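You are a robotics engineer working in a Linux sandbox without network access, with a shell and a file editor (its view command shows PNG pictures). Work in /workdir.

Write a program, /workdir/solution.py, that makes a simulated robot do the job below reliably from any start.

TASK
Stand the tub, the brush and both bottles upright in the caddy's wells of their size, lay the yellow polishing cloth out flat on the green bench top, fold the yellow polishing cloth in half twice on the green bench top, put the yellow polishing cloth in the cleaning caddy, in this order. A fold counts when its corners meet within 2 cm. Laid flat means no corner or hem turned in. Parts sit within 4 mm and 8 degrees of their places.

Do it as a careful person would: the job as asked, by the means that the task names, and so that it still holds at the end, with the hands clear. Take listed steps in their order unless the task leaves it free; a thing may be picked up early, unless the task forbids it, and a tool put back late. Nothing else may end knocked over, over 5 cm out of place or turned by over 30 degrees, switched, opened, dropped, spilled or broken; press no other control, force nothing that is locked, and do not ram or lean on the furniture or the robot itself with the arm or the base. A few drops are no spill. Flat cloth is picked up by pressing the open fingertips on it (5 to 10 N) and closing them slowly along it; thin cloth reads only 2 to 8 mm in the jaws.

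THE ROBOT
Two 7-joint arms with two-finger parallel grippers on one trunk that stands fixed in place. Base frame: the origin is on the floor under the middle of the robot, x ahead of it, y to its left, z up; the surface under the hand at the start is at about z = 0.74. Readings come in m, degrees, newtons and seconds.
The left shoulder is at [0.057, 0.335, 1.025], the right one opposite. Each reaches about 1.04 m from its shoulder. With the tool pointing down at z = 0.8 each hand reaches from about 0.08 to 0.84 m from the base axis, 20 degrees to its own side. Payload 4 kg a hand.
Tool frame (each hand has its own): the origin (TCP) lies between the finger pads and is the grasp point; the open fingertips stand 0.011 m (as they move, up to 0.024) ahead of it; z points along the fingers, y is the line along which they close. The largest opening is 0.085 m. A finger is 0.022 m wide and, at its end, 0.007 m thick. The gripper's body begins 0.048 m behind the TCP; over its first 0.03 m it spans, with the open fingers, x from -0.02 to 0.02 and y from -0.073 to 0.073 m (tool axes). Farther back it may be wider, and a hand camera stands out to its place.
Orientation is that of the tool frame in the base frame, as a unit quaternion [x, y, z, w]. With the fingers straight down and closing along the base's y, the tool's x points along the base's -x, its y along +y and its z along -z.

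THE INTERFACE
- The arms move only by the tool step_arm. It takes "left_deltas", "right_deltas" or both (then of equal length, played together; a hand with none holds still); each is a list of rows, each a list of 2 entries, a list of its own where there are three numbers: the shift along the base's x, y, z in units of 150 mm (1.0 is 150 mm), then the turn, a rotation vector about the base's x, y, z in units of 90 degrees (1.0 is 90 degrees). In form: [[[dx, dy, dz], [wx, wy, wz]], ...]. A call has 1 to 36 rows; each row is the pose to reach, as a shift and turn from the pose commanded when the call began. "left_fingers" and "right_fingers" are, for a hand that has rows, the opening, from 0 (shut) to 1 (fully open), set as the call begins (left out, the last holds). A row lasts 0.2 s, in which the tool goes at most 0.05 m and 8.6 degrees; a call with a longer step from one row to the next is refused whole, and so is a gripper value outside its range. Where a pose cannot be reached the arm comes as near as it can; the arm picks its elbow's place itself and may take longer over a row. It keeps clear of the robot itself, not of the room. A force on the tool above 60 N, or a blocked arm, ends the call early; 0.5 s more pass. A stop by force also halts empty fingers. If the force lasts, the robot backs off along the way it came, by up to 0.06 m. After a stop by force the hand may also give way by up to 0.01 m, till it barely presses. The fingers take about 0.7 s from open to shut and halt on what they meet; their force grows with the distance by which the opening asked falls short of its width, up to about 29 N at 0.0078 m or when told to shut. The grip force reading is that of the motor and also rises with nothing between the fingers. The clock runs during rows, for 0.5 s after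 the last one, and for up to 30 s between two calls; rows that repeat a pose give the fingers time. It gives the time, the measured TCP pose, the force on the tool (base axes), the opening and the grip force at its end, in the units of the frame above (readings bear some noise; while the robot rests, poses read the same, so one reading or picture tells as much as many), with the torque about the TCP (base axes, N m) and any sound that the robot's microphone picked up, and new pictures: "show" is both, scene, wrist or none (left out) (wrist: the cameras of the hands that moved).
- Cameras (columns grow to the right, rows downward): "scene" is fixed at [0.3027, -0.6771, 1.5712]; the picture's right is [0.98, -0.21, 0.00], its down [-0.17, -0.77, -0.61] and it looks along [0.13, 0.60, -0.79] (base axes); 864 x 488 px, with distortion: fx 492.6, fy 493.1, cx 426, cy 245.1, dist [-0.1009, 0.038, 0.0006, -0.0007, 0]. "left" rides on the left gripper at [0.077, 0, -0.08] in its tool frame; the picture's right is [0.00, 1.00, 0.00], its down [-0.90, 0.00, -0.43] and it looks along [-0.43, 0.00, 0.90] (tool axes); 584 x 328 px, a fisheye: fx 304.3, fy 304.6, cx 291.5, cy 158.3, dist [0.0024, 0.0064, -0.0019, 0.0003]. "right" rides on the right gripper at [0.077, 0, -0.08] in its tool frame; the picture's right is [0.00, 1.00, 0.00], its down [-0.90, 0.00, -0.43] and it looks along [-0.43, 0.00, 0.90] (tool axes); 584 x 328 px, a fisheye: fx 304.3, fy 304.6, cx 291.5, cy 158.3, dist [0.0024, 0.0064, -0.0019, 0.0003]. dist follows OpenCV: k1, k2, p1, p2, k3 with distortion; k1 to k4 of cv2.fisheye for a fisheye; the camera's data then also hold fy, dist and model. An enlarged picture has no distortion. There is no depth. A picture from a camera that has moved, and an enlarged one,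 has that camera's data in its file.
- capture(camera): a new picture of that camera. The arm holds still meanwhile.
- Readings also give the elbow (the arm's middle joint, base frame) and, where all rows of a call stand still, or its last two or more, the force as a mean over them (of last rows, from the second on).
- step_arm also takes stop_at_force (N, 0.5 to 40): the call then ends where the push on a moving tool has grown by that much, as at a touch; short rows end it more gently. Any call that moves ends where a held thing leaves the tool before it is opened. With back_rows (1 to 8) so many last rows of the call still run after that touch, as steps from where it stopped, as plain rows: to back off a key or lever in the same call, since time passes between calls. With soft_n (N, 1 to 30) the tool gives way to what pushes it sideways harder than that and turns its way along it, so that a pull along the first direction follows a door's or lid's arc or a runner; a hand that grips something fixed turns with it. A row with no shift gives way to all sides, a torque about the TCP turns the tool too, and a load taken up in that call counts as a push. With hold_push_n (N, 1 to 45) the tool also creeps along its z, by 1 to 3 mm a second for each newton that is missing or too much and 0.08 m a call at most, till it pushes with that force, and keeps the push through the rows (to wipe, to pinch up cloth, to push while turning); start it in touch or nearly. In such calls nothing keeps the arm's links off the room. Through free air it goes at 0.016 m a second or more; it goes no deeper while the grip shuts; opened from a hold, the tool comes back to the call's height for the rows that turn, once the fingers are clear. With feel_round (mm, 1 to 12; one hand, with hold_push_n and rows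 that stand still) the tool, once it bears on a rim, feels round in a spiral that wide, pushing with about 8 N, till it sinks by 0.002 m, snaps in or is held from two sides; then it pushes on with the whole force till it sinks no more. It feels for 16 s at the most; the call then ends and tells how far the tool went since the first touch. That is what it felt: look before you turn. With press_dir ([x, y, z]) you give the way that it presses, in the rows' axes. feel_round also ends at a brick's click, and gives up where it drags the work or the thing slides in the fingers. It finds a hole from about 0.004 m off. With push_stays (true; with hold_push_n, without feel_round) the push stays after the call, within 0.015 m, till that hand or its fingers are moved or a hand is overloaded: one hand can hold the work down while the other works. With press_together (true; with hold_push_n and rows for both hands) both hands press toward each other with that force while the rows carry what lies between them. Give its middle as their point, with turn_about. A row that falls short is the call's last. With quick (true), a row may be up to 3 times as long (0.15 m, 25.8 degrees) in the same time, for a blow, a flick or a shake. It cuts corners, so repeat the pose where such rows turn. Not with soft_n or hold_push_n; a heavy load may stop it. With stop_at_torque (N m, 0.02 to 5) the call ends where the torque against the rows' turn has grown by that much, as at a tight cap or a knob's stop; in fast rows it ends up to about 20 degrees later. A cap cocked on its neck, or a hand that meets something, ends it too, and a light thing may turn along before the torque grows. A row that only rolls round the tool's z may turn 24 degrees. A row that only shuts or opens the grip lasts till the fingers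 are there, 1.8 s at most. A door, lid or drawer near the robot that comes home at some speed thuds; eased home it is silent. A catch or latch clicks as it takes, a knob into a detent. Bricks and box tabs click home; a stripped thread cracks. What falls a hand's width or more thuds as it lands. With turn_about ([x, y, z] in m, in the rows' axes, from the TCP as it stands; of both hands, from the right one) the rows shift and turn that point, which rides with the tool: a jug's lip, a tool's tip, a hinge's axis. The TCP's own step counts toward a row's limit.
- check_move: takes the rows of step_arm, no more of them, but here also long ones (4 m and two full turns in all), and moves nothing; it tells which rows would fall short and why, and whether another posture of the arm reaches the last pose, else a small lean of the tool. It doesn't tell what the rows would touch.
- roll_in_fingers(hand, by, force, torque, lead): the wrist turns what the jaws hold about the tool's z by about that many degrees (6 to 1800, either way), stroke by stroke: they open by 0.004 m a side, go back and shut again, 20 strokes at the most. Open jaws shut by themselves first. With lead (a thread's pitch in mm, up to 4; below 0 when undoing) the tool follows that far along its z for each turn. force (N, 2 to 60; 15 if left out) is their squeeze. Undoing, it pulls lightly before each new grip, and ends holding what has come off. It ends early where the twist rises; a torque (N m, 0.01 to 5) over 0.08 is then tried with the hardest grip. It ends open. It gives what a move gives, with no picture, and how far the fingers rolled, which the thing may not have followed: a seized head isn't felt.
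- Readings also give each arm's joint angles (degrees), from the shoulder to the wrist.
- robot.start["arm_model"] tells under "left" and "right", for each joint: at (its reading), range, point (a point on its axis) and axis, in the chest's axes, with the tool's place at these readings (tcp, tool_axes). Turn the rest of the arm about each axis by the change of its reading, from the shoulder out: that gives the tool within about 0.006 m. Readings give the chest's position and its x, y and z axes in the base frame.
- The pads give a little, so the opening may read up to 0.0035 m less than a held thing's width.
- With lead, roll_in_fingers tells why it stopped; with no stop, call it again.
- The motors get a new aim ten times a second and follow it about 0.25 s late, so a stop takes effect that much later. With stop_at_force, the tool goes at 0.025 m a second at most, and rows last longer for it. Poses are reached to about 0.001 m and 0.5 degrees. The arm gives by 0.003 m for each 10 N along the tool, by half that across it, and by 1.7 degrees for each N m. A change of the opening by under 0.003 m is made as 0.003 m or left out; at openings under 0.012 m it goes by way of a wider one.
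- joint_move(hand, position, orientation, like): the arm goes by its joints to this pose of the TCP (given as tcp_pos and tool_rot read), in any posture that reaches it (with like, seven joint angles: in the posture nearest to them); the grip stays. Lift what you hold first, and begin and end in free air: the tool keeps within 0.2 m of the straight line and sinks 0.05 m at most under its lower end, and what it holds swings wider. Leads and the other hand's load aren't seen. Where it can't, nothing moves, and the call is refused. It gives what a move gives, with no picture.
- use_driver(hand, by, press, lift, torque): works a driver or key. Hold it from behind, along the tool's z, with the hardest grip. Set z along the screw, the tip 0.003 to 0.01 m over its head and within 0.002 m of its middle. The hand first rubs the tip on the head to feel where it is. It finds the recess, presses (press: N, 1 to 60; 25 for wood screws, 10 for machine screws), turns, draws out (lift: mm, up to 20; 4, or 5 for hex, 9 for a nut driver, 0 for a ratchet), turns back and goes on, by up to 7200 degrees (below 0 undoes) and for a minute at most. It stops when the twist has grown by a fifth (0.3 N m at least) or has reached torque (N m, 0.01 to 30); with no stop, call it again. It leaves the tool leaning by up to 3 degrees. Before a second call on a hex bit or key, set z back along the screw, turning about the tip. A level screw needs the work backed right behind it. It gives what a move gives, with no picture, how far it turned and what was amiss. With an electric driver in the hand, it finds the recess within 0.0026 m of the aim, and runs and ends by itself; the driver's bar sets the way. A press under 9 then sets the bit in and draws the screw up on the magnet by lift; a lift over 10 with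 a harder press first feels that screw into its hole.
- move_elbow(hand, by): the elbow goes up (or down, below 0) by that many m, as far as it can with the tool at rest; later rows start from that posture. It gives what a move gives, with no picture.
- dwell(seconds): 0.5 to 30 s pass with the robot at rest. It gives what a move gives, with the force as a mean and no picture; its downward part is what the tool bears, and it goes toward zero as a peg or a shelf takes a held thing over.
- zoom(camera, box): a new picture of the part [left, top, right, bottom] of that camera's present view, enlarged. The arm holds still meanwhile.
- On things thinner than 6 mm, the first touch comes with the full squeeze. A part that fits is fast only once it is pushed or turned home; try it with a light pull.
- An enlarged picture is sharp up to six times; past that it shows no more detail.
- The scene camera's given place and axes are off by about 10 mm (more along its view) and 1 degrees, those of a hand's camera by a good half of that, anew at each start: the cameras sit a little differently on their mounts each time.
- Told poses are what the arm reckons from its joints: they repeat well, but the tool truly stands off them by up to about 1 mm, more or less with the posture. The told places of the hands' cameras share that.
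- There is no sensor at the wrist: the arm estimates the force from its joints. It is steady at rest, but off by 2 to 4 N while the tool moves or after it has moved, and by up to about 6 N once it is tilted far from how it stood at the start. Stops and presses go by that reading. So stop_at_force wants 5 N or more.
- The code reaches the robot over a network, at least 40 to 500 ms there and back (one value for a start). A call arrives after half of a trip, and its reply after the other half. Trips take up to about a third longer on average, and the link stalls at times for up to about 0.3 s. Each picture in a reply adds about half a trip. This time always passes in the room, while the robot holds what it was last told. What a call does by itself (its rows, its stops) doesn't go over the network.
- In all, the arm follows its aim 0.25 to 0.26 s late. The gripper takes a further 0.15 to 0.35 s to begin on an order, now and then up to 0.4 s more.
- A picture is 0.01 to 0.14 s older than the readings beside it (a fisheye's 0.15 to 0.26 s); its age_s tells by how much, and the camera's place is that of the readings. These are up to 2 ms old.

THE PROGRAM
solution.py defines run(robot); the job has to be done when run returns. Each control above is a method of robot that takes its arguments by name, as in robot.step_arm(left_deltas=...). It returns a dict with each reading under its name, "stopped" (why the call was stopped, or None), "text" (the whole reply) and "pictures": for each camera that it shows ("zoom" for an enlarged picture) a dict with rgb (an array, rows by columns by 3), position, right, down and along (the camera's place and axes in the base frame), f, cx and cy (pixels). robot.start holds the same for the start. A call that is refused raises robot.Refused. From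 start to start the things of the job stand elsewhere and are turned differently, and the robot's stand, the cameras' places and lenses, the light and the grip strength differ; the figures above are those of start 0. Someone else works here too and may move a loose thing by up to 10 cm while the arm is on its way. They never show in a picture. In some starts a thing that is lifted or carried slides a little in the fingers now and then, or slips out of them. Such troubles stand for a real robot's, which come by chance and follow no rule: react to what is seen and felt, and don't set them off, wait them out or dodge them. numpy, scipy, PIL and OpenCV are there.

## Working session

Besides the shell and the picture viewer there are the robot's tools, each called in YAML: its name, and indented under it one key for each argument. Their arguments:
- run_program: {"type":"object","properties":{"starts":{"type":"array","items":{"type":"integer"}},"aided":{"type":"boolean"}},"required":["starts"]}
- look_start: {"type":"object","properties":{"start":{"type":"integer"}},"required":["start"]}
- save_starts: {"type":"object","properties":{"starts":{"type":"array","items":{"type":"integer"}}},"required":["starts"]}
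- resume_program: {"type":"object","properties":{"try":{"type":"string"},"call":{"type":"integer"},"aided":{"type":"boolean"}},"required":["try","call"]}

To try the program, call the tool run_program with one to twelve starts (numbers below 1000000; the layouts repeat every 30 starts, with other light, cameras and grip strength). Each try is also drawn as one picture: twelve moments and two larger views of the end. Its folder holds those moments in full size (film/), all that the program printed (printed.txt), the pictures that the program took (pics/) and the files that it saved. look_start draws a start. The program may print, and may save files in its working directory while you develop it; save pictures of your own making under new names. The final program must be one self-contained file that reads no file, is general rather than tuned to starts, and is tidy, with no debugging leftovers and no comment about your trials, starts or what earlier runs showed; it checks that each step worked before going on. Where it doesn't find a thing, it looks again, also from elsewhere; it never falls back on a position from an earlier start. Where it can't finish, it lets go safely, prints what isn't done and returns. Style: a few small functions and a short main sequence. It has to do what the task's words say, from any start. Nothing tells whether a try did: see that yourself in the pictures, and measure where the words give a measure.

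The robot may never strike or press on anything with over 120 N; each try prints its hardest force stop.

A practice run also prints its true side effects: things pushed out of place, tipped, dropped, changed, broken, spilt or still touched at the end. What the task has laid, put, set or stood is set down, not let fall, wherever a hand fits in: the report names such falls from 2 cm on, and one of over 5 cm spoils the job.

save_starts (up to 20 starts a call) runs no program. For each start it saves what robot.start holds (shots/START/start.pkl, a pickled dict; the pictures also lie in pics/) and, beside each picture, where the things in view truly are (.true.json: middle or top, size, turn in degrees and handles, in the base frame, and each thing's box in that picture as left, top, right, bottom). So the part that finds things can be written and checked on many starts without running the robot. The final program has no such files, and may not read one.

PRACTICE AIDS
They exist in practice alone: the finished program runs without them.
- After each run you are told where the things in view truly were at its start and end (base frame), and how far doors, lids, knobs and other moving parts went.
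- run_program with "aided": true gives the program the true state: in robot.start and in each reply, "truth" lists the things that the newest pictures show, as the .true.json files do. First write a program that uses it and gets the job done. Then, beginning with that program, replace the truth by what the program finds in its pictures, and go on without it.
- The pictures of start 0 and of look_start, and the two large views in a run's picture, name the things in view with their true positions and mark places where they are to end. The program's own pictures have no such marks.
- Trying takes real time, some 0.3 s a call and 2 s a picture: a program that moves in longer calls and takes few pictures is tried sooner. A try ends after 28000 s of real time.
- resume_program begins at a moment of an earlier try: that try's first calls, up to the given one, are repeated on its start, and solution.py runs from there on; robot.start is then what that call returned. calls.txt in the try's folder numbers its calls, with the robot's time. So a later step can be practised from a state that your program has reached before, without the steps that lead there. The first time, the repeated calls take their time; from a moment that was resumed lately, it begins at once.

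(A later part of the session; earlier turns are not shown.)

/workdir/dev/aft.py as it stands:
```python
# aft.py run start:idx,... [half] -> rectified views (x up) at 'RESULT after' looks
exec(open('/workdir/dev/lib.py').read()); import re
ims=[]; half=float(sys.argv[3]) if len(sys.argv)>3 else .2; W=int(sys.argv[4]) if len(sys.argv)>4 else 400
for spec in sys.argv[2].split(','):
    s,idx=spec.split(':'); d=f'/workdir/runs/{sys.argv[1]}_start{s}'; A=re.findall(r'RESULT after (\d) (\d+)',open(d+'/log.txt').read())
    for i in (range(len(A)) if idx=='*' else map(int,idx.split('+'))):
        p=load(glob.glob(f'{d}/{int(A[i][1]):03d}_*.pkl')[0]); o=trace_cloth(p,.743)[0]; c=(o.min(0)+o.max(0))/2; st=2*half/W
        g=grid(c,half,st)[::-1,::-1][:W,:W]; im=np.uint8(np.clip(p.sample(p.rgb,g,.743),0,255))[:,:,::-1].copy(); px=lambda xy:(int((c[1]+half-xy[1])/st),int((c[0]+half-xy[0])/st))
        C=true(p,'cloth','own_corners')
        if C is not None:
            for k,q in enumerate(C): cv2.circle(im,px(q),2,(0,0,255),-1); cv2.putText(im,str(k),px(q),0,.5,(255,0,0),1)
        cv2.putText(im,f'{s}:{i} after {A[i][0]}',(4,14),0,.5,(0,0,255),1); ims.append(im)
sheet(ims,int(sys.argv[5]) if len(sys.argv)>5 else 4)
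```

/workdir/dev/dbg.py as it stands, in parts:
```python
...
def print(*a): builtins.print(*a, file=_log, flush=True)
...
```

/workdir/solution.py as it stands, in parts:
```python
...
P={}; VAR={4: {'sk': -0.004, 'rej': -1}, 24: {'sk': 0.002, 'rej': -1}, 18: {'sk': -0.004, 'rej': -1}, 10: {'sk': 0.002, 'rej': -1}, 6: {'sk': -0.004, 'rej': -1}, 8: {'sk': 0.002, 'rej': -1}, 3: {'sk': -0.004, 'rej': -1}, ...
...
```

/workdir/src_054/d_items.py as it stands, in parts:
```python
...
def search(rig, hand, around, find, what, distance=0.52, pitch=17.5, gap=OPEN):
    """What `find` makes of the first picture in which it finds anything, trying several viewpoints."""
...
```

```bash
cd /workdir && sed -n 1,45p runs/055_start17/log.txt | cut -c1-220; cat dev/t_f8.py; python3 dev/t_f8.py 055
```

```text
#1 9s t=9.6 ['swing', 'quick_start'] j | l [0.4497 0.4999 1.0438] F[1.9,0.2,-0.9] g85.1/0 q[-34,17,-14,87,4,77,19]
#2 18s t=16.8 ['swing', 'quick_start'] j | r [ 0.4507 -0.5002  1.0437] F[0.4,-0.8,-0.4] g85.1/0 q[-35,18,-15,86,5,77,19]
RESULT variant {'sk': -0.004, 'rej': -1}
#3 22s t=20.2 ['swing', 'survey'] j | r [ 0.4398 -0.1996  1.2208] F[0.5,-0.6,1.9] g85.1/0 q[-26,4,-54,75,12,88,-27]
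#4 24s t=21.9 ['search', 'survey'] s | r [ 0.4405 -0.2008  1.2202] F[0.3,-0.5,2.0] g85.1/0 q[-26,4,-54,75,11,88,-27]
#5 pic 1 right ['search', 'survey'] [[0.562, -0.21, 0.741], [0.572, -0.116, 0.741], [0.405, -0.204, 0.741], [0.491, -0.313, 0.741]] 0.803 0.25
RESULT   relief 74
RESULT after 0 1 [ 35 197 245 174] [21 33 15 18] TRUE open 0.25 top 0.803 edges [125, 94, 188, 138] diag [157, 213] z [0, 0, 0, 0]
#6 34s t=28.4 ['aimed', 'shake_out'] s | l [ 0.4154 -0.1845  0.8289] F[1.9,-0.1,0.3] g42.3/0 q[47,56,-20,61,18,66,-76] | r [ 0.4987 -0.2779  0.8292] F[-0.6,-0.9,3.0] g41.7/0 q[-16,39,-34,104,29,46,-74]
#7 pic 2 right ['sight_corner', 'aimed'] [[0.562, -0.21, 0.741], [0.572, -0.116, 0.741], [0.405, -0.204, 0.741], [0.491, -0.313, 0.741]] 0.803 0.25
RESULT   aim [[0, -2], [-40, 21], [42, 39]]
#8 40s t=30.8 ['pinch', 'shake_out'] s | l [ 0.4051 -0.2028  0.7695] F[1.6,0.5,-1.2] g39.2/0 q[49,62,-20,59,19,62,-78] | r [ 0.5013 -0.2994  0.7695] F[-1.4,0.6,2.3] g41.7/0 q[-15,45,-29,106,34,38,-75]
#9 48s t=32.6 ['pinch', 'shake_out'] s | l [ 0.4152 -0.1875  0.7677] F[1.5,0.4,-0.2] g39.2/0 q[47,60,-19,63,20,59,-78] | r [ 0.499  -0.2815  0.7664] F[0.1,0.0,2.2] g41.7/0 q[-12,45,-28,106,33,37,-78]
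#10 57s t=34.9 ['pinch', 'shake_out'] s | l [ 0.4156 -0.188   0.7652] F[1.4,2.0,7.4] g39.5/2 q[47,61,-19,62,20,60,-78] | r [ 0.5    -0.2816  0.7642] F[0.6,1.4,6.0] g40.0/0 q[-12,45,-27,106,34,36,-78]
#11 85s t=40.8 ['pinch', 'shake_out'] s | l [ 0.4163 -0.1881  0.7669] F[1.0,2.2,7.2] g2.5/40 q[47,61,-19,63,20,59,-78] | r [ 0.4997 -0.2818  0.766 ] F[-0.1,1.2,7.5] g2.8/4 q[-12,45,-27,106,33,37,-77]
#12 90s t=42.0 ['pinch', 'shake_out'] s | l [ 0.4155 -0.1871  0.7736] F[1.6,0.3,0.3] g2.5/40 q[47,60,-19,62,20,60,-78] | r [ 0.4987 -0.2818  0.777 ] F[0.1,-0.5,2.5] g2.8/4 q[-13,44,-28,106,32,38,-76]
RESULT   pinched [0.0025, 0.0028]
#13 105s t=45.0 ['carry', 'shake_out'] s | l [ 0.4488 -0.0772  1.1249] F[2.1,-0.2,0.2] g2.5/40 q[39,40,-22,37,14,105,-63] | r [ 0.5318 -0.1725  1.1234] F[0.8,-0.9,0.7] g2.8/4 q[-1,30,-38,57,18,98,-72]
#14 114s t=47.9 ['stretch', 'shake_out'] s | l [ 0.421  -0.0461  1.1249] F[1.0,-0.1,-0.7] g2.5/40 q[35,32,-24,51,12,99,-64] | r [ 0.5603 -0.2046  1.1235] F[0.3,0.7,0.6] g2.8/4 q[-3,34,-39,52,20,100,-68]
#15 133s t=52.6 ['shake_out', 'stow_cloth'] s | l [ 0.4904 -0.0247  1.1231] F[1.9,0.9,-0.7] g2.5/40 q[26,41,-42,39,27,106,38] | r [ 0.4895 -0.2242  1.1249] F[1.6,0.9,-0.1] g2.8/4 q[-17,25,-51,70,19,94,-30]
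#16 139s t=54.5 ['stretch', 'shake_out'] s | l [ 0.4901 -0.0043  1.1238] F[1.4,-0.4,-1.2] g2.5/40 q[23,39,-42,44,26,104,39] | r [ 0.4891 -0.2449  1.1243] F[-1.7,0.8,-0.6] g2.8/4 q[-20,24,-51,71,18,94,-28]
#17 165s t=60.3 ['carry', 'drag'] s | l [ 0.6341 -0.0249  0.7859] F[0.7,1.0,-0.5] g2.5/40 q[21,69,-35,45,34,74,44] | r [ 0.6329 -0.2651  0.7859] F[-0.5,1.0,1.9] g2.8/4 q[-12,58,-38,76,37,59,-31]
#18 170s t=61.6 ['skim', 'lay_out'] s | l [ 0.6301 -0.0243  0.7691] F[1.7,0.7,0.8] g2.5/40 q[21,69,-35,47,34,71,43] | r [ 0.6288 -0.2648  0.7699] F[0.6,-1.5,2.2] g2.8/4 q[-12,58,-37,77,38,57,-32]
#19 177s t=63.5 ['lay_out', 'shake_out'] s | l [ 0.6299 -0.0245  0.7691] F[1.8,0.7,0.4] g40.3/0 q[21,69,-35,47,34,71,43] | r [ 0.6288 -0.2648  0.7699] F[0.3,-1.5,1.8] g40.0/0 q[-12,59,-37,77,37,57,-32]
#20 182s t=65.5 ['skim', 'shake_out'] s | l [ 0.6747 -0.0228  0.7699] F[1.6,1.3,-1.3] g40.3/0 q[20,74,-36,34,32,76,51] | r [ 0.6735 -0.265   0.7689] F[0.4,1.1,0.8] g40.0/0 q[-10,63,-36,65,36,63,-27]
#21 188s t=67.6 ['rise', 'survey'] s | l [ 0.6723 -0.0216  0.9537] F[1.3,0.7,0.1] g40.3/0 q[19,59,-38,34,30,83,51] | r [ 0.673 -0.265  0.955] F[1.6,-2.6,0.7] g40.0/0 q[-9,52,-41,52,31,85,-22]
#22 191s t=71.0 ['swing', 'park'] j | l [0.4494 0.4999 1.0439] F[0.0,0.8,-0.2] g40.3/0 q[-35,17,-16,87,5,76,19]
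#23 195s t=74.1 ['swing', 'survey'] j | r [ 0.4403 -0.1248  1.2211] F[-1.1,-1.5,2.2] g40.0/0 q[21,7,-18,69,13,90,-36]
#24 196s t=75.8 ['search', 'survey'] s | r [ 0.44   -0.1251  1.2204] F[-1.5,-1.9,2.7] g85.1/0 q[21,7,-18,70,12,89,-37]
#25 pic 3 right ['search', 'survey'] [[0.342, -0.264, 0.741], [0.451, 0.013, 0.741], [0.646, -0.037, 0.747], [0.652, -0.28, 0.741]] 0.777 0.71
RESULT   relief 20
RESULT after 1 3 [220 258 286 296] [20 41  9 17] TRUE open 0.71 top 0.777 edges [310, 297, 201, 243] diag [379, 355] z [0, 0, 6, 0]
#26 205s t=82.8 ['pinch', 'draw_flat'] s | l [ 0.4572 -0.0071  0.7662] F[1.6,0.6,-0.6] g40.3/0 q[20,54,-35,90,38,49,41] | r [ 0.3642 -0.2514  0.7659] F[-0.2,1.3,2.3] g40.0/0 q[9,33,-6,131,11,16,44]
#27 210s t=84.5 ['pinch', 'draw_flat'] s | l [ 0.4578 -0.0074  0.765 ] F[0.0,1.7,6.4] g40.9/1 q[20,54,-35,90,38,49,41] | r [ 0.3642 -0.2521  0.764 ] F[-0.1,1.3,7.1] g40.0/0 q[10,34,-6,131,11,15,44]
#28 230s t=90.4 ['pinch', 'draw_flat'] s | l [ 0.4583 -0.0081  0.7665] F[1.4,1.3,7.8] g0.0/32 q[20,53,-35,90,38,48,41] | r [ 0.3643 -0.2515  0.7656] F[0.7,1.8,5.2] g2.8/7 q[10,33,-6,132,11,15,44]
#29 234s t=91.5 ['pinch', 'draw_flat'] s | l [ 0.4577 -0.0067  0.7735] F[1.1,1.0,-0.9] g0.0/32 q[20,53,-35,90,37,50,41] | r [ 0.3643 -0.2521  0.7765] F[-0.4,0.6,0.7] g2.8/7 q[9,31,-7,131,11,18,44]
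RESULT   pinched [0.0, 0.0028]
Trying again: a pinch took no cloth
#30 238s t=93.2 ['let_go', 'stow_cloth'] s | l [ 0.4576 -0.007   0.7734] F[1.2,1.1,-0.9] g40.0/0 q[20,53,-35,90,37,50,41] | r [ 0.3644 -0.2521  0.7766] F[-0.3,0.8,0.8] g40.0/0 q[9,31,-7,131,11,18,44]
#31 241s t=95.2 ['rise', 'survey'] s | l [ 0.457  -0.0069  0.9546] F[1.3,1.2,-0.6] g40.0/0 q[17,39,-43,78,27,73,50] | r [ 0.3638 -0.2515  0.954 ] F[1.8,0.2,1.7] g40.0/0 q[2,8,-14,117,2,55,52]
#32 244s t=98.7 ['swing', 'park'] j | l [0.4499 0.5005 1.0443] F[0.9,1.3,-0.5] g40.0/0 q[-36,18,-17,87,5,77,19]
#33 250s t=104.2 ['swing', 'survey'] j | r [ 0.4403 -0.1296  1.2208] F[-0.7,-0.8,2.3] g40.0/0 q[23,7,-14,70,12,89,-35]
#34 252s t=105.8 ['search', 'survey'] s | r [ 0.4405 -0.1301  1.2205] F[-0.1,-0.5,2.5] g85.1/0 q[22,7,-14,70,12,89,-35]
#35 pic 4 right ['search', 'survey'] [[0.337, -0.264, 0.742], [0.434, 0.023, 0.741], [0.64, -0.038, 0.751], [0.64, -0.297, 0.741]] 0.778 0.73
RESULT   relief 25
# flip pinch: finger faces relative to the hems against the outcome
import re,glob,sys,numpy as np
rows=[]
for r in sys.argv[1:]:
  for d in sorted(glob.glob(f'/workdir/runs/{r}_start*'),key=lambda d:int(d.split('start')[1])):
    T=open(d+'/log.txt').read(); m=re.search(r"\['pinch', 'fold_again'\]",T)
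    if not m: continue
    pics=lambda s:[np.array(eval(x)) for x in re.findall(r"pic \d+ \w+ \[.*?\] (\[\[.*?\]\])",s)]
    if not pics(T[:m.start()]): continue
    C=pics(T[:m.start()])[-1]; rest=T[m.start():]
    a=C[0]+C[3]-C[1]-C[2]; a[2]=0; a/=np.linalg.norm(a); v=np.array([-a[1],a[0],0]); B=np.array([a,v]).T
    L=re.findall(r"t=([\d.]+) \['pinch', 'fold_again'\] s \| l \[(.*?)\] .*\| r \[(.*?)\] F(\[.*?\]) g([\d.]+)/(\d+)",rest); H=np.array(L[0][2].split(),float); G=float(L[0][4])
    if "_corner" not in rest or "stroke" not in rest or " pic " not in rest[rest.find("stroke"):]: continue
    i=rest.find("['far_corner'" if 'far_corner' in rest else "['sight_corner'"); M=pics(rest[rest.rfind('#',0,i):])[0]; E=pics(rest[rest.find("['stroke'"):])[0]
    g=float(re.findall(r"\['carry', 'fold_again'\] s .*?g([\d.]+)/.*g([\d.]+)/",rest)[0][1])
    h1,h2=1000*(H-C[1])@B,1000*(H-C[2])@B; lost=1000*np.linalg.norm(M[2]-M[1]); e=1000*max(np.linalg.norm(p-q) for p in E for q in E)
    rows.append((h2[0]+G/2,f"{d.split('/')[-1].replace('start',''):8s} G{G:.0f} c2 out{h2[0]-G/2:5.1f} in{h2[0]+G/2:5.1f} lat{h2[1]:3.0f} | c1 out{h1[0]-G/2:5.1f} in{h1[0]+G/2:5.1f} lat{h1[1]:3.0f} z{1000*C[1][2]-740:3.0f}| g{g:5.1f} c2-c1{lost:4.0f} {'LOST' if lost>25 else '    '} end {e:.0f}"))
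for r in sorted(rows): print(r[1])
055_3    G43 c2 out -7.2 in 36.0 lat 15 | c1 out-13.0 in 30.2 lat 20 z  1| g  3.2 c2-c1  31 LOST end 11
055_18   G43 c2 out -6.5 in 36.3 lat 16 | c1 out-11.0 in 31.8 lat 20 z  1| g  3.1 c2-c1  14      end 16
055_11   G44 c2 out -6.4 in 37.5 lat 13 | c1 out-10.9 in 33.0 lat 17 z  1| g 12.0 c2-c1  15      end 16
055_5    G43 c2 out -5.1 in 38.0 lat 18 | c1 out-11.6 in 31.5 lat 21 z  1| g  3.3 c2-c1  33 LOST end 15
055_8    G43 c2 out -4.8 in 38.0 lat 14 | c1 out -9.3 in 33.5 lat 17 z  1| g  3.6 c2-c1  28 LOST end 20
055_10   G43 c2 out -5.0 in 38.2 lat 19 | c1 out -9.8 in 33.4 lat 20 z  1| g  5.2 c2-c1  24      end 16
055_4    G42 c2 out -4.1 in 38.2 lat 13 | c1 out -6.4 in 35.9 lat 16 z  2| g 10.9 c2-c1   8      end 16
055_14   G44 c2 out -4.6 in 39.4 lat 13 | c1 out -7.9 in 36.1 lat 16 z  5| g  4.1 c2-c1   6      end 16
055_6    G43 c2 out -3.6 in 39.6 lat 17 | c1 out -7.8 in 35.4 lat 20 z  1| g  6.1 c2-c1   6      end 14
055_24   G53 c2 out -6.6 in 46.2 lat 15 | c1 out -9.5 in 43.3 lat 17 z  1| g  3.2 c2-c1  13      end 31
055_23   G43 c2 out256.6 in299.6 lat-125 | c1 out-31.1 in 11.9 lat -9 z  1| g  2.8 c2-c1 105 LOST end 26
```

```bash
cd /workdir && python3 dev/aft.py 055 "23:1+2,18:1+2,3:1+2,6:1+2,10:1+2,5:1+2" 0.21 380 4; cat dev/t_p2.py; cat dev/lib.py | head -40
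```

```text
exec(open('/workdir/dev/lib.py').read()); import re
rows=[]
class R: pass
for r in sys.argv[1:]:
  for d in sorted(glob.glob(f'/workdir/runs/{r}_start*'),key=lambda d:int(d.split('start')[1])):
    T=open(d+'/log.txt').read()
    pics=lambda s:[np.array(eval(x)) for x in re.findall(r"pic \d+ \w+ \[.*?\] (\[\[.*?\]\])",s)]
    A=re.findall(r'RESULT after (\d) (\d+)',T)
    if [a[0] for a in A[:3]]!=list('012'): continue
    ok=len(A)>3 and A[3][0]=='3'
    S=[pics(T[:T.find('RESULT after %d'%k)])[-1]*1000-[0,0,740.5] for k in range(3)]
    L=re.findall(r"t=([\d.]+) \['pinch', 'draw_flat'\] s \| l \[(.*?)\] .*g([\d.]+)/.*\| r \[(.*?)\] F(\[.*?\]) g([\d.]+)/(\d+) q(\S+)",T)
    p=load(glob.glob(f'{d}/{int(A[0][1]):03d}_*.pkl')[0]); rig=R(); rig.spot=free_spot(p,np.array([.49,-.2])); rig.drawn=1
    p=load(glob.glob(f'{d}/{int(A[1][1]):03d}_*.pkl')[0]); o=trace_cloth(p,.743)[0]; G=trailing_hem(rig,o)
    if G is None: continue
    Hl=(np.array(L[0][1].split(),float)+rotation(G['left']).apply([0,0,.024]))[:2]*1000; Hr=(np.array(L[0][3].split(),float)+rotation(G['right']).apply([0,0,.024]))[:2]*1000
    C=S[1]; al=direction((C[1]-C[0])[:2]); inw=-across(al); n=np.linalg.norm; F=S[2]
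    hr=(Hr-C[0,:2]); hl=Hl-C[1,:2]
    rows.append((hr@inw,f"{d.split('/')[-1].replace('start',''):7s} R({hr@al:3.0f},{hr@inw:3.0f}) p{G['right'][4]:3.0f} g{L[3][5]} e03{n(F[0]-F[3]):4.0f} z0{F[0,2]:3.0f} | L({-hl@al:3.0f},{hl@inw:3.0f}) p{G['left'][4]:3.0f} g{L[3][2]} e12{n(F[1]-F[2]):4.0f} z1{F[1,2]:3.0f} z2{F[2,2]:3.0f} e01{n(F[1]-F[0]):4.0f} {'' if ok else 'NOT FLAT'}"))
for r in sorted(rows): print(r[1])
import pickle,glob,sys,os,builtins
exec(''.join(open(f).read() for f in sorted(glob.glob('/workdir/src/[a-z]_*.py'))))
np.set_printoptions(precision=4,suppress=True,linewidth=200)
def load(f):
    d=pickle.load(open(f,'rb')); p=Picture(d['pic'],d.get('mount',np.zeros(6)),d.get('gap',OPEN)); p.truth=d['truth']; return p
def true(p,name,key='centre'):
    t=[t for t in p.truth or [] if name in t['name'] and key in t]; return np.array(t[0][key]) if t else None
def sheet(ims,c,out='/workdir/pics/v.png'):
    ims=list(ims)
    while len(ims)%c: ims.append(ims[0]*0)
    cv2.imwrite(out,np.vstack([np.hstack(ims[i:i+c]) for i in range(0,len(ims),c)]))
```

View /workdir/pics/v.png

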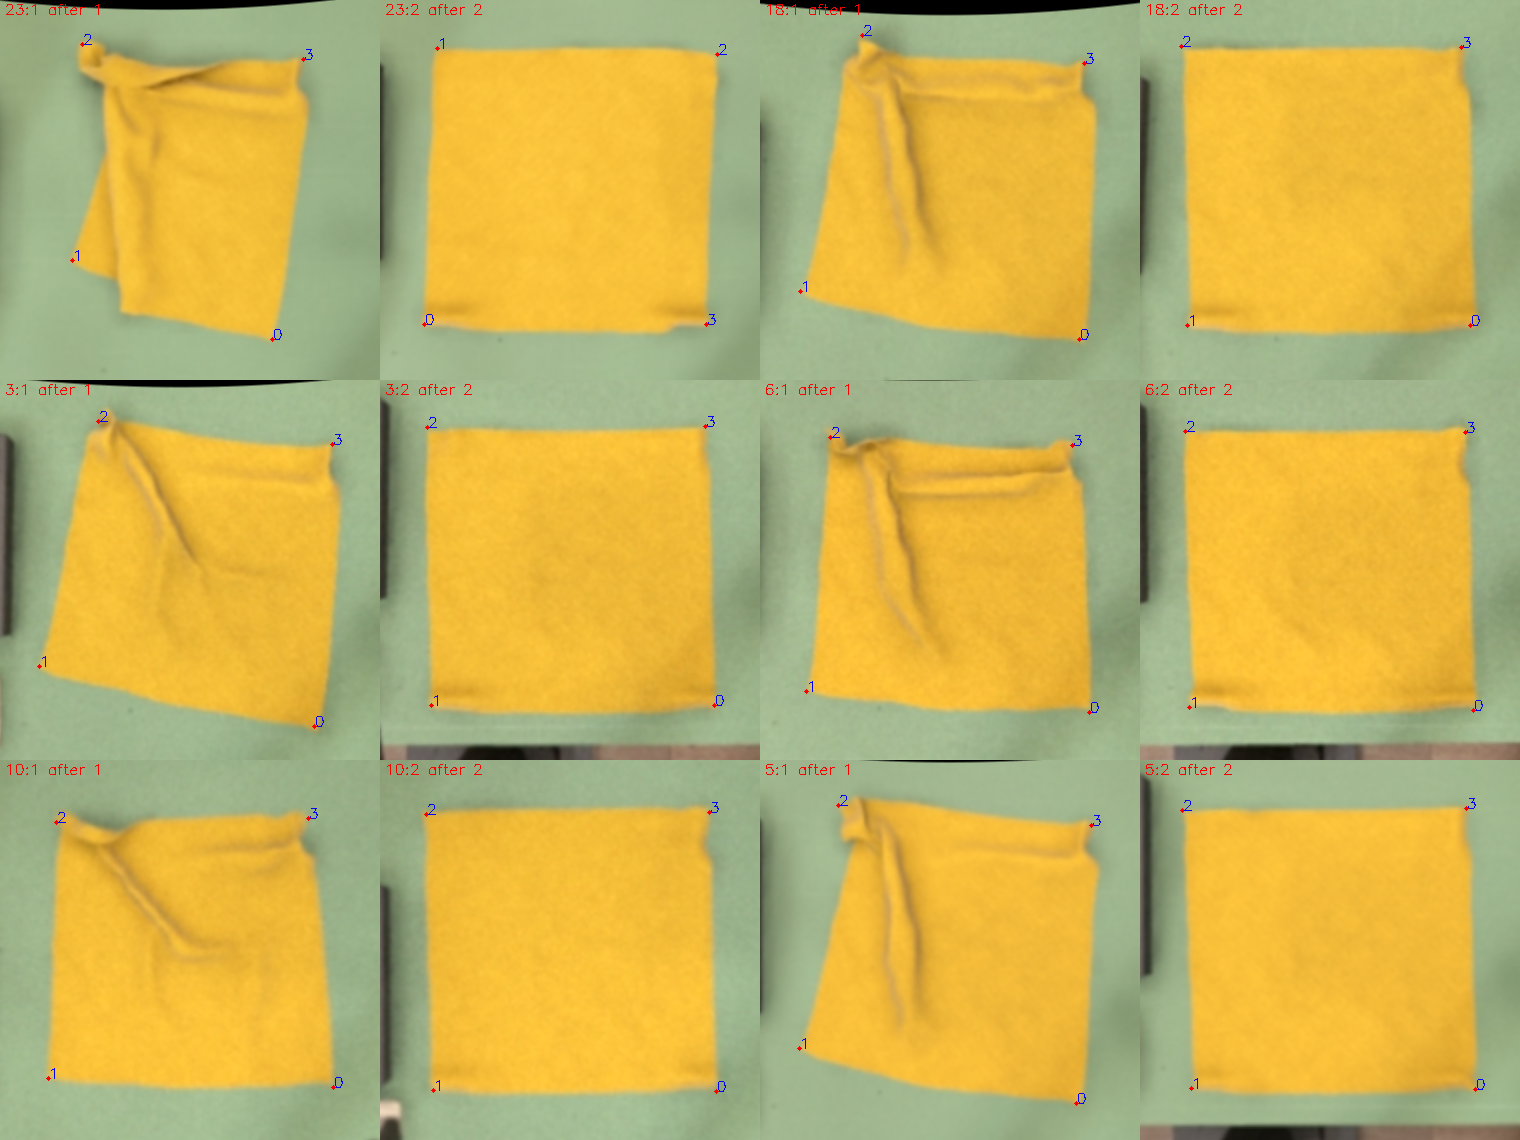

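```bash
cd /workdir && cat > dev/t_l2.py <<'E'
# left pinch of pass 1 against its outcome
import re,glob,sys,numpy as np
rows=[]
for r in sys.argv[1:]:
  for d in sorted(glob.glob(f'/workdir/runs/{r}_start*'),key=lambda d:int(d.split('start')[1])):
    try: T=open(d+'/log.txt').read()
    except: continue
    pics=lambda s:[np.array(eval(x)) for x in re.findall(r"pic \d+ \w+ \[.*?\] (\[\[.*?\]\])",s)]
    m=re.search(r"\['carry', 'shake_out'\]",T)
    if not m: continue
    pre=T[:m.start()]; P=pics(pre)
    if not P: continue
    C=P[-1]
    L=re.findall(r"\['pinch', 'shake_out'\] s \| l \[(.*?)\] F(\[.*?\]) g([\d.]+)/(\d+) q(\S+) \| r \[(.*?)\] F(\[.*?\]) g([\d.]+)/(\d+) q(\S+)",pre)
    n=len(L); L=L[-5:]
    H=np.array(L[2][0].split(),float); Hr=np.array(L[2][5].split(),float); q=eval(L[2][4])
    S=re.findall(r"\['shake_out', 'stow_cloth'\] s \| l \[(.*?)\] F(\[.*?\]) g([\d.]+)/(\d+) q(\S+)",T)
    a=re.search(r"RESULT after 1 \d+ .*? open ([\d.]+) top [\d.]+ edges \[(.*?)\]",T[m.start():])
    if not a or not S: continue
    e=eval('['+a[2]+']'); d2=1000*(H-C[2]); d3=1000*(Hr-C[3])
    rows.append((float(a[1]),f"{d.split('/')[-1].replace('start',''):8s} n{n} L({d2[0]:5.1f},{d2[1]:5.1f},z{1000*H[2]-740:5.1f}) F{L[2][1]:16s} g{L[2][2]}>{L[3][2]}>{L[4][2]}/{L[4][3]} q7 {q[6]:4d}>{eval(S[0][4])[6]:4d} R({d3[0]:4.0f},{d3[1]:4.0f}) open {a[1]} e12 {e[1]} e23 {e[2]}"))
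for r in sorted(rows): print(r[1])
E
python3 dev/t_l2.py 052 053 054 055
```

```text
054_6    n5 L( 11.8, 14.2,z 24.1) F[-1.8,0.5,7.0]   g40.6>1.9>1.3/18 q7  -75>  32 R(  11,  29) open 0.44 e12 109 e23 188
055_23   n5 L( 10.8, 16.2,z 24.1) F[-0.1,1.0,5.8]   g39.9>2.1>2.1/43 q7  -82>  40 R(  10,  30) open 0.64 e12 237 e23 238
055_17   n5 L( 10.6, 16.0,z 25.2) F[1.4,2.0,7.4]    g39.5>2.5>2.5/40 q7  -78>  38 R(   9,  31) open 0.71 e12 297 e23 201
053_6    n5 L( 11.6, 14.0,z 23.8) F[-2.7,0.2,7.0]   g41.3>2.6>2.6/20 q7  -75>  37 R(  11,  29) open 0.79 e12 286 e23 239
055_6    n5 L(  8.3, 17.0,z 24.0) F[-1.6,0.7,6.3]   g40.0>2.9>2.9/20 q7  -76>  37 R(   6,  32) open 0.85 e12 312 e23 283
053_3    n5 L(  6.6, 15.4,z 23.6) F[0.0,0.7,7.6]    g40.4>2.9>2.9/27 q7  -76>  36 R(   7,  29) open 0.86 e12 310 e23 218
054_17   n5 L( 11.0, 15.2,z 24.9) F[0.8,2.5,7.0]    g40.9>2.5>2.5/40 q7  -75>  39 R(   9,  31) open 0.86 e12 310 e23 282
055_18   n5 L(  9.9, 16.4,z 23.9) F[-3.3,3.4,8.8]   g39.7>2.5>2.5/44 q7  -82>  36 R(   8,  31) open 0.87 e12 312 e23 290
055_10   n5 L( 11.1, 16.6,z 24.1) F[-0.2,2.6,7.0]   g39.6>2.4>2.4/23 q7  -91>  37 R(   9,  32) open 0.89 e12 315 e23 283
055_5    n5 L(  9.4, 15.8,z 23.7) F[0.4,0.0,6.5]    g40.0>2.9>2.9/43 q7  -77>  35 R(   9,  31) open 0.89 e12 311 e23 272
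053_17   n5 L(  9.9, 16.3,z 25.1) F[0.9,1.5,7.5]    g40.9>2.0>2.0/40 q7  -75>  38 R(   9,  31) open 0.9 e12 316 e23 299
053_23   n5 L(  9.6, 17.5,z 23.8) F[-0.7,2.5,7.3]   g40.9>2.8>2.8/10 q7  -84>  40 R(   7,  31) open 0.9 e12 315 e23 287
054_15   n5 L(  8.5, 13.9,z 24.1) F[0.6,1.0,6.2]    g40.7>2.2>2.2/23 q7  -79>  33 R(   8,  29) open 0.9 e12 313 e23 274
055_3    n5 L(  7.7, 14.7,z 23.8) F[-1.3,1.3,8.3]   g40.0>2.9>2.9/26 q7  -77>  36 R(   6,  31) open 0.9 e12 311 e23 277
053_10   n5 L( 12.4, 16.6,z 23.9) F[-1.8,0.9,7.3]   g40.8>6.0>2.4/23 q7  -90>  37 R(  12,  32) open 0.91 e12 313 e23 286
054_18   n5 L(  7.0, 11.6,z 23.8) F[-1.5,1.4,7.4]   g40.3>1.9>1.9/44 q7  -83>  35 R(   8,  25) open 0.91 e12 314 e23 276
054_3    n5 L(  7.1, 16.0,z 23.6) F[0.2,1.0,7.9]    g40.4>2.9>2.9/27 q7  -75>  36 R(   7,  29) open 0.91 e12 309 e23 279
054_7    n5 L(  9.1, 13.8,z 24.4) F[0.6,-0.6,7.1]   g40.3>2.4>2.4/33 q7  -91>  35 R(   9,  29) open 0.91 e12 316 e23 278
053_14   n5 L( 13.2, 13.3,z 24.2) F[0.1,0.9,6.4]    g40.8>2.0>2.0/20 q7    3> 115 R(   9,  30) open 0.92 e12 315 e23 288
054_10   n5 L( 12.5, 17.4,z 23.7) F[-1.3,1.7,7.0]   g40.8>2.8>2.8/23 q7  -92>  37 R(  12,  32) open 0.92 e12 315 e23 237
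054_14   n5 L( 13.0, 13.7,z 24.3) F[-0.8,-0.2,6.3]  g40.8>2.0>2.0/20 q7    2> 115 R(   9,  31) open 0.92 e12 315 e23 289
054_24   n5 L( 10.7, 13.5,z 25.1) F[0.3,-1.0,4.7]   g40.4>2.0>2.4/23 q7   10> 115 R(   8,  27) open 0.92 e12 312 e23 291
053_15   n5 L(  8.7, 13.9,z 23.8) F[1.1,0.8,6.2]    g40.3>3.0>3.0/23 q7  -81>  33 R(   8,  29) open 0.93 e12 312 e23 297
054_4    n5 L( 12.6, 11.5,z 24.2) F[1.8,0.7,4.5]    g40.9>2.1>2.1/33 q7    1> 114 R(   7,  28) open 0.94 e12 314 e23 294
055_11   n10 L( 12.6, 13.1,z 23.5) F[-1.4,2.2,6.8]   g40.8>2.4>2.4/23 q7  -75>  38 R(  11,  31) open 0.94 e12 313 e23 303
053_5    n5 L(  8.4, 13.4,z 23.7) F[-0.7,0.2,7.4]   g40.7>2.4>2.4/43 q7  -78>  36 R(   9,  27) open 0.95 e12 312 e23 287
054_23   n5 L(  8.5, 17.8,z 23.8) F[0.6,0.8,7.0]    g40.9>2.4>2.4/43 q7  -81>  40 R(   8,  32) open 0.95 e12 313 e23 288
053_11   n5 L(  4.6, 14.9,z 23.4) F[-1.2,1.0,8.0]   g41.3>2.4>2.4/22 q7  -79>  38 R(   6,  31) open 0.96 e12 314 e23 299
053_8    n5 L(  9.3, 14.2,z 23.5) F[-1.0,1.3,5.5]   g40.8>2.4>2.4/39 q7  -71>  40 R(   8,  30) open 0.96 e12 311 e23 308
054_11   n5 L(  4.5, 15.3,z 23.5) F[-1.1,0.7,7.6]   g41.3>2.4>2.4/23 q7  -77>  38 R(   6,  30) open 0.96 e12 313 e23 300
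055_14   n5 L( 14.5, 11.8,z 24.1) F[-0.7,-0.3,5.2]  g39.6>2.4>2.4/20 q7    1> 116 R(   8,  30) open 0.96 e12 302 e23 304
055_24   n5 L( 13.2, 14.2,z 25.2) F[-1.3,-0.7,7.1]  g39.2>2.0>2.0/22 q7   10> 115 R(   9,  30) open 0.96 e12 313 e23 308
055_8    n10 L( 13.4, 13.6,z 23.9) F[-2.5,0.8,6.6]   g40.8>2.0>2.0/39 q7  117> 142 R(   6,  31) open 0.96 e12 313 e23 307
053_24   n5 L( 12.0, 13.5,z 25.1) F[-1.0,-0.5,6.3]  g40.4>2.4>2.4/23 q7   12> 116 R(   7,  27) open 0.98 e12 309 e23 306
053_4    n5 L( 12.5, 12.0,z 24.1) F[0.4,1.2,4.6]    g40.9>2.1>2.1/32 q7    1> 115 R(   7,  27) open 0.98 e12 307 e23 309
055_4    n5 L( 15.8, 11.7,z 24.2) F[2.1,-0.1,6.0]   g39.5>2.1>2.1/33 q7    2> 115 R(   9,  31) open 0.98 e12 311 e23 307
```

```bash
cd /workdir && python3 dev/t_l2.py 044 045 046 047 048 049 050 051 2>&1 | awk '{print}' | cut -c1-150 | sed 's/ F\[[^]]*\] */ /' | awk '{k=$0; if (match($0,/q7 +-?[0-9]+>/)) {v=substr($0,RSTART+2,RLENGTH-3)+0; t=(v<-40)?"A":"B"; print t, $0}}' | sort -s -k1,1 | awk '$1=="B" || NR%3==0'; cat dev/t_plan.py
```

```text
A 050_23   n5 L(  9.2, 17.7,z 23.7) g40.9>2.8>2.8/43 q7  -81>  39 R(   7,  31) open 0.82 e12 300 e23 232
A 051_23   n5 L(  9.1, 17.0,z 23.7) g40.9>2.4>2.4/43 q7  -84>  39 R(   8,  30) open 0.84 e12 315 e23 248
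A 049_7    n5 L(  7.9, 13.9,z 24.2) g40.8>2.4>2.4/33 q7  -90>  36 R(   9,  28) open 0.86 e12 311 e23 244
A 050_5    n5 L(  8.7, 13.2,z 23.7) g40.7>2.4>2.4/43 q7  -76>  36 R(   8,  28) open 0.87 e12 290 e23 287
A 044_17   n5 L( 10.4, 15.6,z 24.8) g40.3>2.8>2.8/9 q7  -78>  38 R(   9,  31) open 0.88 e12 312 e23 290
A 049_22   n5 L(  7.4, 15.0,z 23.7) g40.4>2.4>2.4/44 q7  -87>  35 R(   8,  30) open 0.88 e12 313 e23 254
A 047_10   n5 L( 12.8, 17.0,z 24.1) g40.8>2.8>2.8/23 q7  -90>  38 R(  12,  32) open 0.89 e12 311 e23 293
A 051_17   n5 L( 10.4, 15.6,z 24.8) g40.3>2.8>2.8/9 q7  -78>  38 R(   9,  31) open 0.89 e12 312 e23 290
A 047_13   n5 L(  7.7, 16.6,z 24.0) g40.9>2.4>2.4/23 q7  -82>  34 R(   8,  30) open 0.9 e12 316 e23 284
A 048_16   n5 L( 10.7, 15.8,z 23.9) g40.3>2.7>2.7/30 q7  -90>  36 R(   9,  31) open 0.9 e12 308 e23 297
A 047_16   n5 L(  9.5, 14.5,z 24.0) g40.7>2.7>2.7/30 q7  -90>  36 R(  10,  30) open 0.91 e12 312 e23 283
A 048_23   n5 L(  8.5, 17.2,z 23.6) g40.9>2.8>2.8/14 q7  -85>  39 R(   8,  31) open 0.91 e12 316 e23 284
A 049_12   n5 L(  9.6, 13.8,z 24.2) g40.5>2.0>2.0/29 q7  -90>  37 R(   9,  29) open 0.92 e12 312 e23 262
A 044_9    n5 L(  9.5, 13.8,z 24.1) g40.3>1.9>1.9/35 q7  -83>  35 R(   9,  28) open 0.93 e12 312 e23 283
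A 051_11   n5 L(  4.4, 14.5,z 23.7) g40.8>2.4>2.4/23 q7  -78>  38 R(   5,  30) open 0.93 e12 314 e23 284
A 048_14   n5 L(  3.9, 15.4,z 25.4) g40.8>1.5>1.5/19 q7  -93>  30 R(  10,  30) open 0.94 e12 315 e23 309
A 044_3    n5 L(  6.9, 15.1,z 23.7) g40.4>2.4>2.4/27 q7  -77>  36 R(   7,  30) open 0.95 e12 313 e23 295
A 048_3    n5 L(  6.5, 15.5,z 23.5) g40.4>2.4>2.4/27 q7  -79>  36 R(   8,  29) open 0.95 e12 314 e23 293
A 047_14   n5 L(  3.2, 14.8,z 24.9) g41.1>2.4>2.4/20 q7  -93>  29 R(  10,  30) open 0.97 e12 315 e23 300
B 049_5    n11 L( 11.7, 16.7,z 23.6) g40.5>2.0>2.0/42 q7  108> 175 R(   4,  30) open 0.4 e12 119 e23 187
B 044_14   n5 L( 12.2, 13.3,z 24.4) g40.8>7.1>2.0/20 q7    0> 116 R(   9,  30) open 0.92 e12 314 e23 285
B 044_4    n5 L( 12.6, 11.9,z 24.2) g40.9>2.1>2.1/34 q7    1> 115 R(   8,  27) open 0.92 e12 315 e23 290
B 048_24   n5 L( 10.5, 13.7,z 24.6) g40.4>2.4>2.4/22 q7   12> 115 R(   8,  28) open 0.92 e12 311 e23 265
B 050_14   n5 L( 13.6, 13.4,z 24.3) g40.8>2.4>2.4/20 q7    1> 116 R(   9,  30) open 0.92 e12 315 e23 288
B 050_24   n5 L( 10.9, 13.5,z 25.3) g40.4>2.0>2.0/23 q7   13> 116 R(   7,  27) open 0.92 e12 313 e23 292
B 050_4    n5 L( 12.5, 12.1,z 24.3) g40.9>4.9>2.1/34 q7   -2> 115 R(   8,  27) open 0.92 e12 314 e23 284
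B 051_14   n7 L( 13.9, 14.1,z 24.4) g40.8>6.8>2.0/20 q7    0> 115 R(   9,  30) open 0.92 e12 315 e23 282
B 048_4    n5 L( 12.3, 11.8,z 24.2) g40.9>2.1>2.1/33 q7    1> 114 R(   7,  27) open 0.93 e12 316 e23 288
B 047_24   n5 L( 10.8, 13.4,z 25.0) g40.0>7.2>2.0/23 q7   11> 115 R(   8,  27) open 0.94 e12 313 e23 301
B 051_24   n5 L( 11.6, 13.3,z 25.0) g40.4>2.0>2.0/22 q7    9> 115 R(   8,  28) open 0.94 e12 311 e23 300
B 051_4    n6 L( 12.8, 11.4,z 24.1) g40.9>2.1>2.1/33 q7    2> 115 R(   7,  27) open 0.96 e12 313 e23 307
B 047_4    n6 L( 12.5, 11.3,z 23.8) g40.9>2.1>2.1/33 q7    1> 115 R(   7,  27) open 0.97 e12 300 e23 304
B 044_24   n5 L( 10.9, 14.0,z 25.0) g40.4>2.0>2.0/23 q7   12> 115 R(   7,  28) open 0.98 e12 313 e23 308
exec(open('/workdir/dev/lib.py').read()); import re
class R: pass
for r in sys.argv[1:]:
  for d in sorted(glob.glob(f'/workdir/runs/{r}_start*'),key=lambda d:int(d.split('start')[1])):
    A=re.findall(r'RESULT after (\d) (\d+)',open(d+'/log.txt').read()); out=[]
    rig=R(); p=load(glob.glob(f'{d}/{int(A[0][1]):03d}_*.pkl')[0]); rig.spot=free_spot(p,np.array([.49,-.2])); rig.drawn=1
    for i,(k,n) in enumerate(A):
        if k not in '012' or (k=='2' and i==2): continue
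        o=trace_cloth(load(glob.glob(f'{d}/{int(n):03d}_*.pkl')[0]),.743)[0]
        if i==0: b=best_corners(rig,o); out.append('C%d,%d'%(b[0]['left'][3],b[0]['right'][3]) if b else 'C-none'); continue
        h=best_hem(rig,o); out.append(f"{i}:"+('%d/%d/%d'%(azimuth(h[0]['left'][:2]-h[0]['right'][:2]),1000*norm(h[0]['left'][:2]-h[0]['right'][:2]),h[1]) if h else '-'))
    print(d.split('/')[-1],*out)
```

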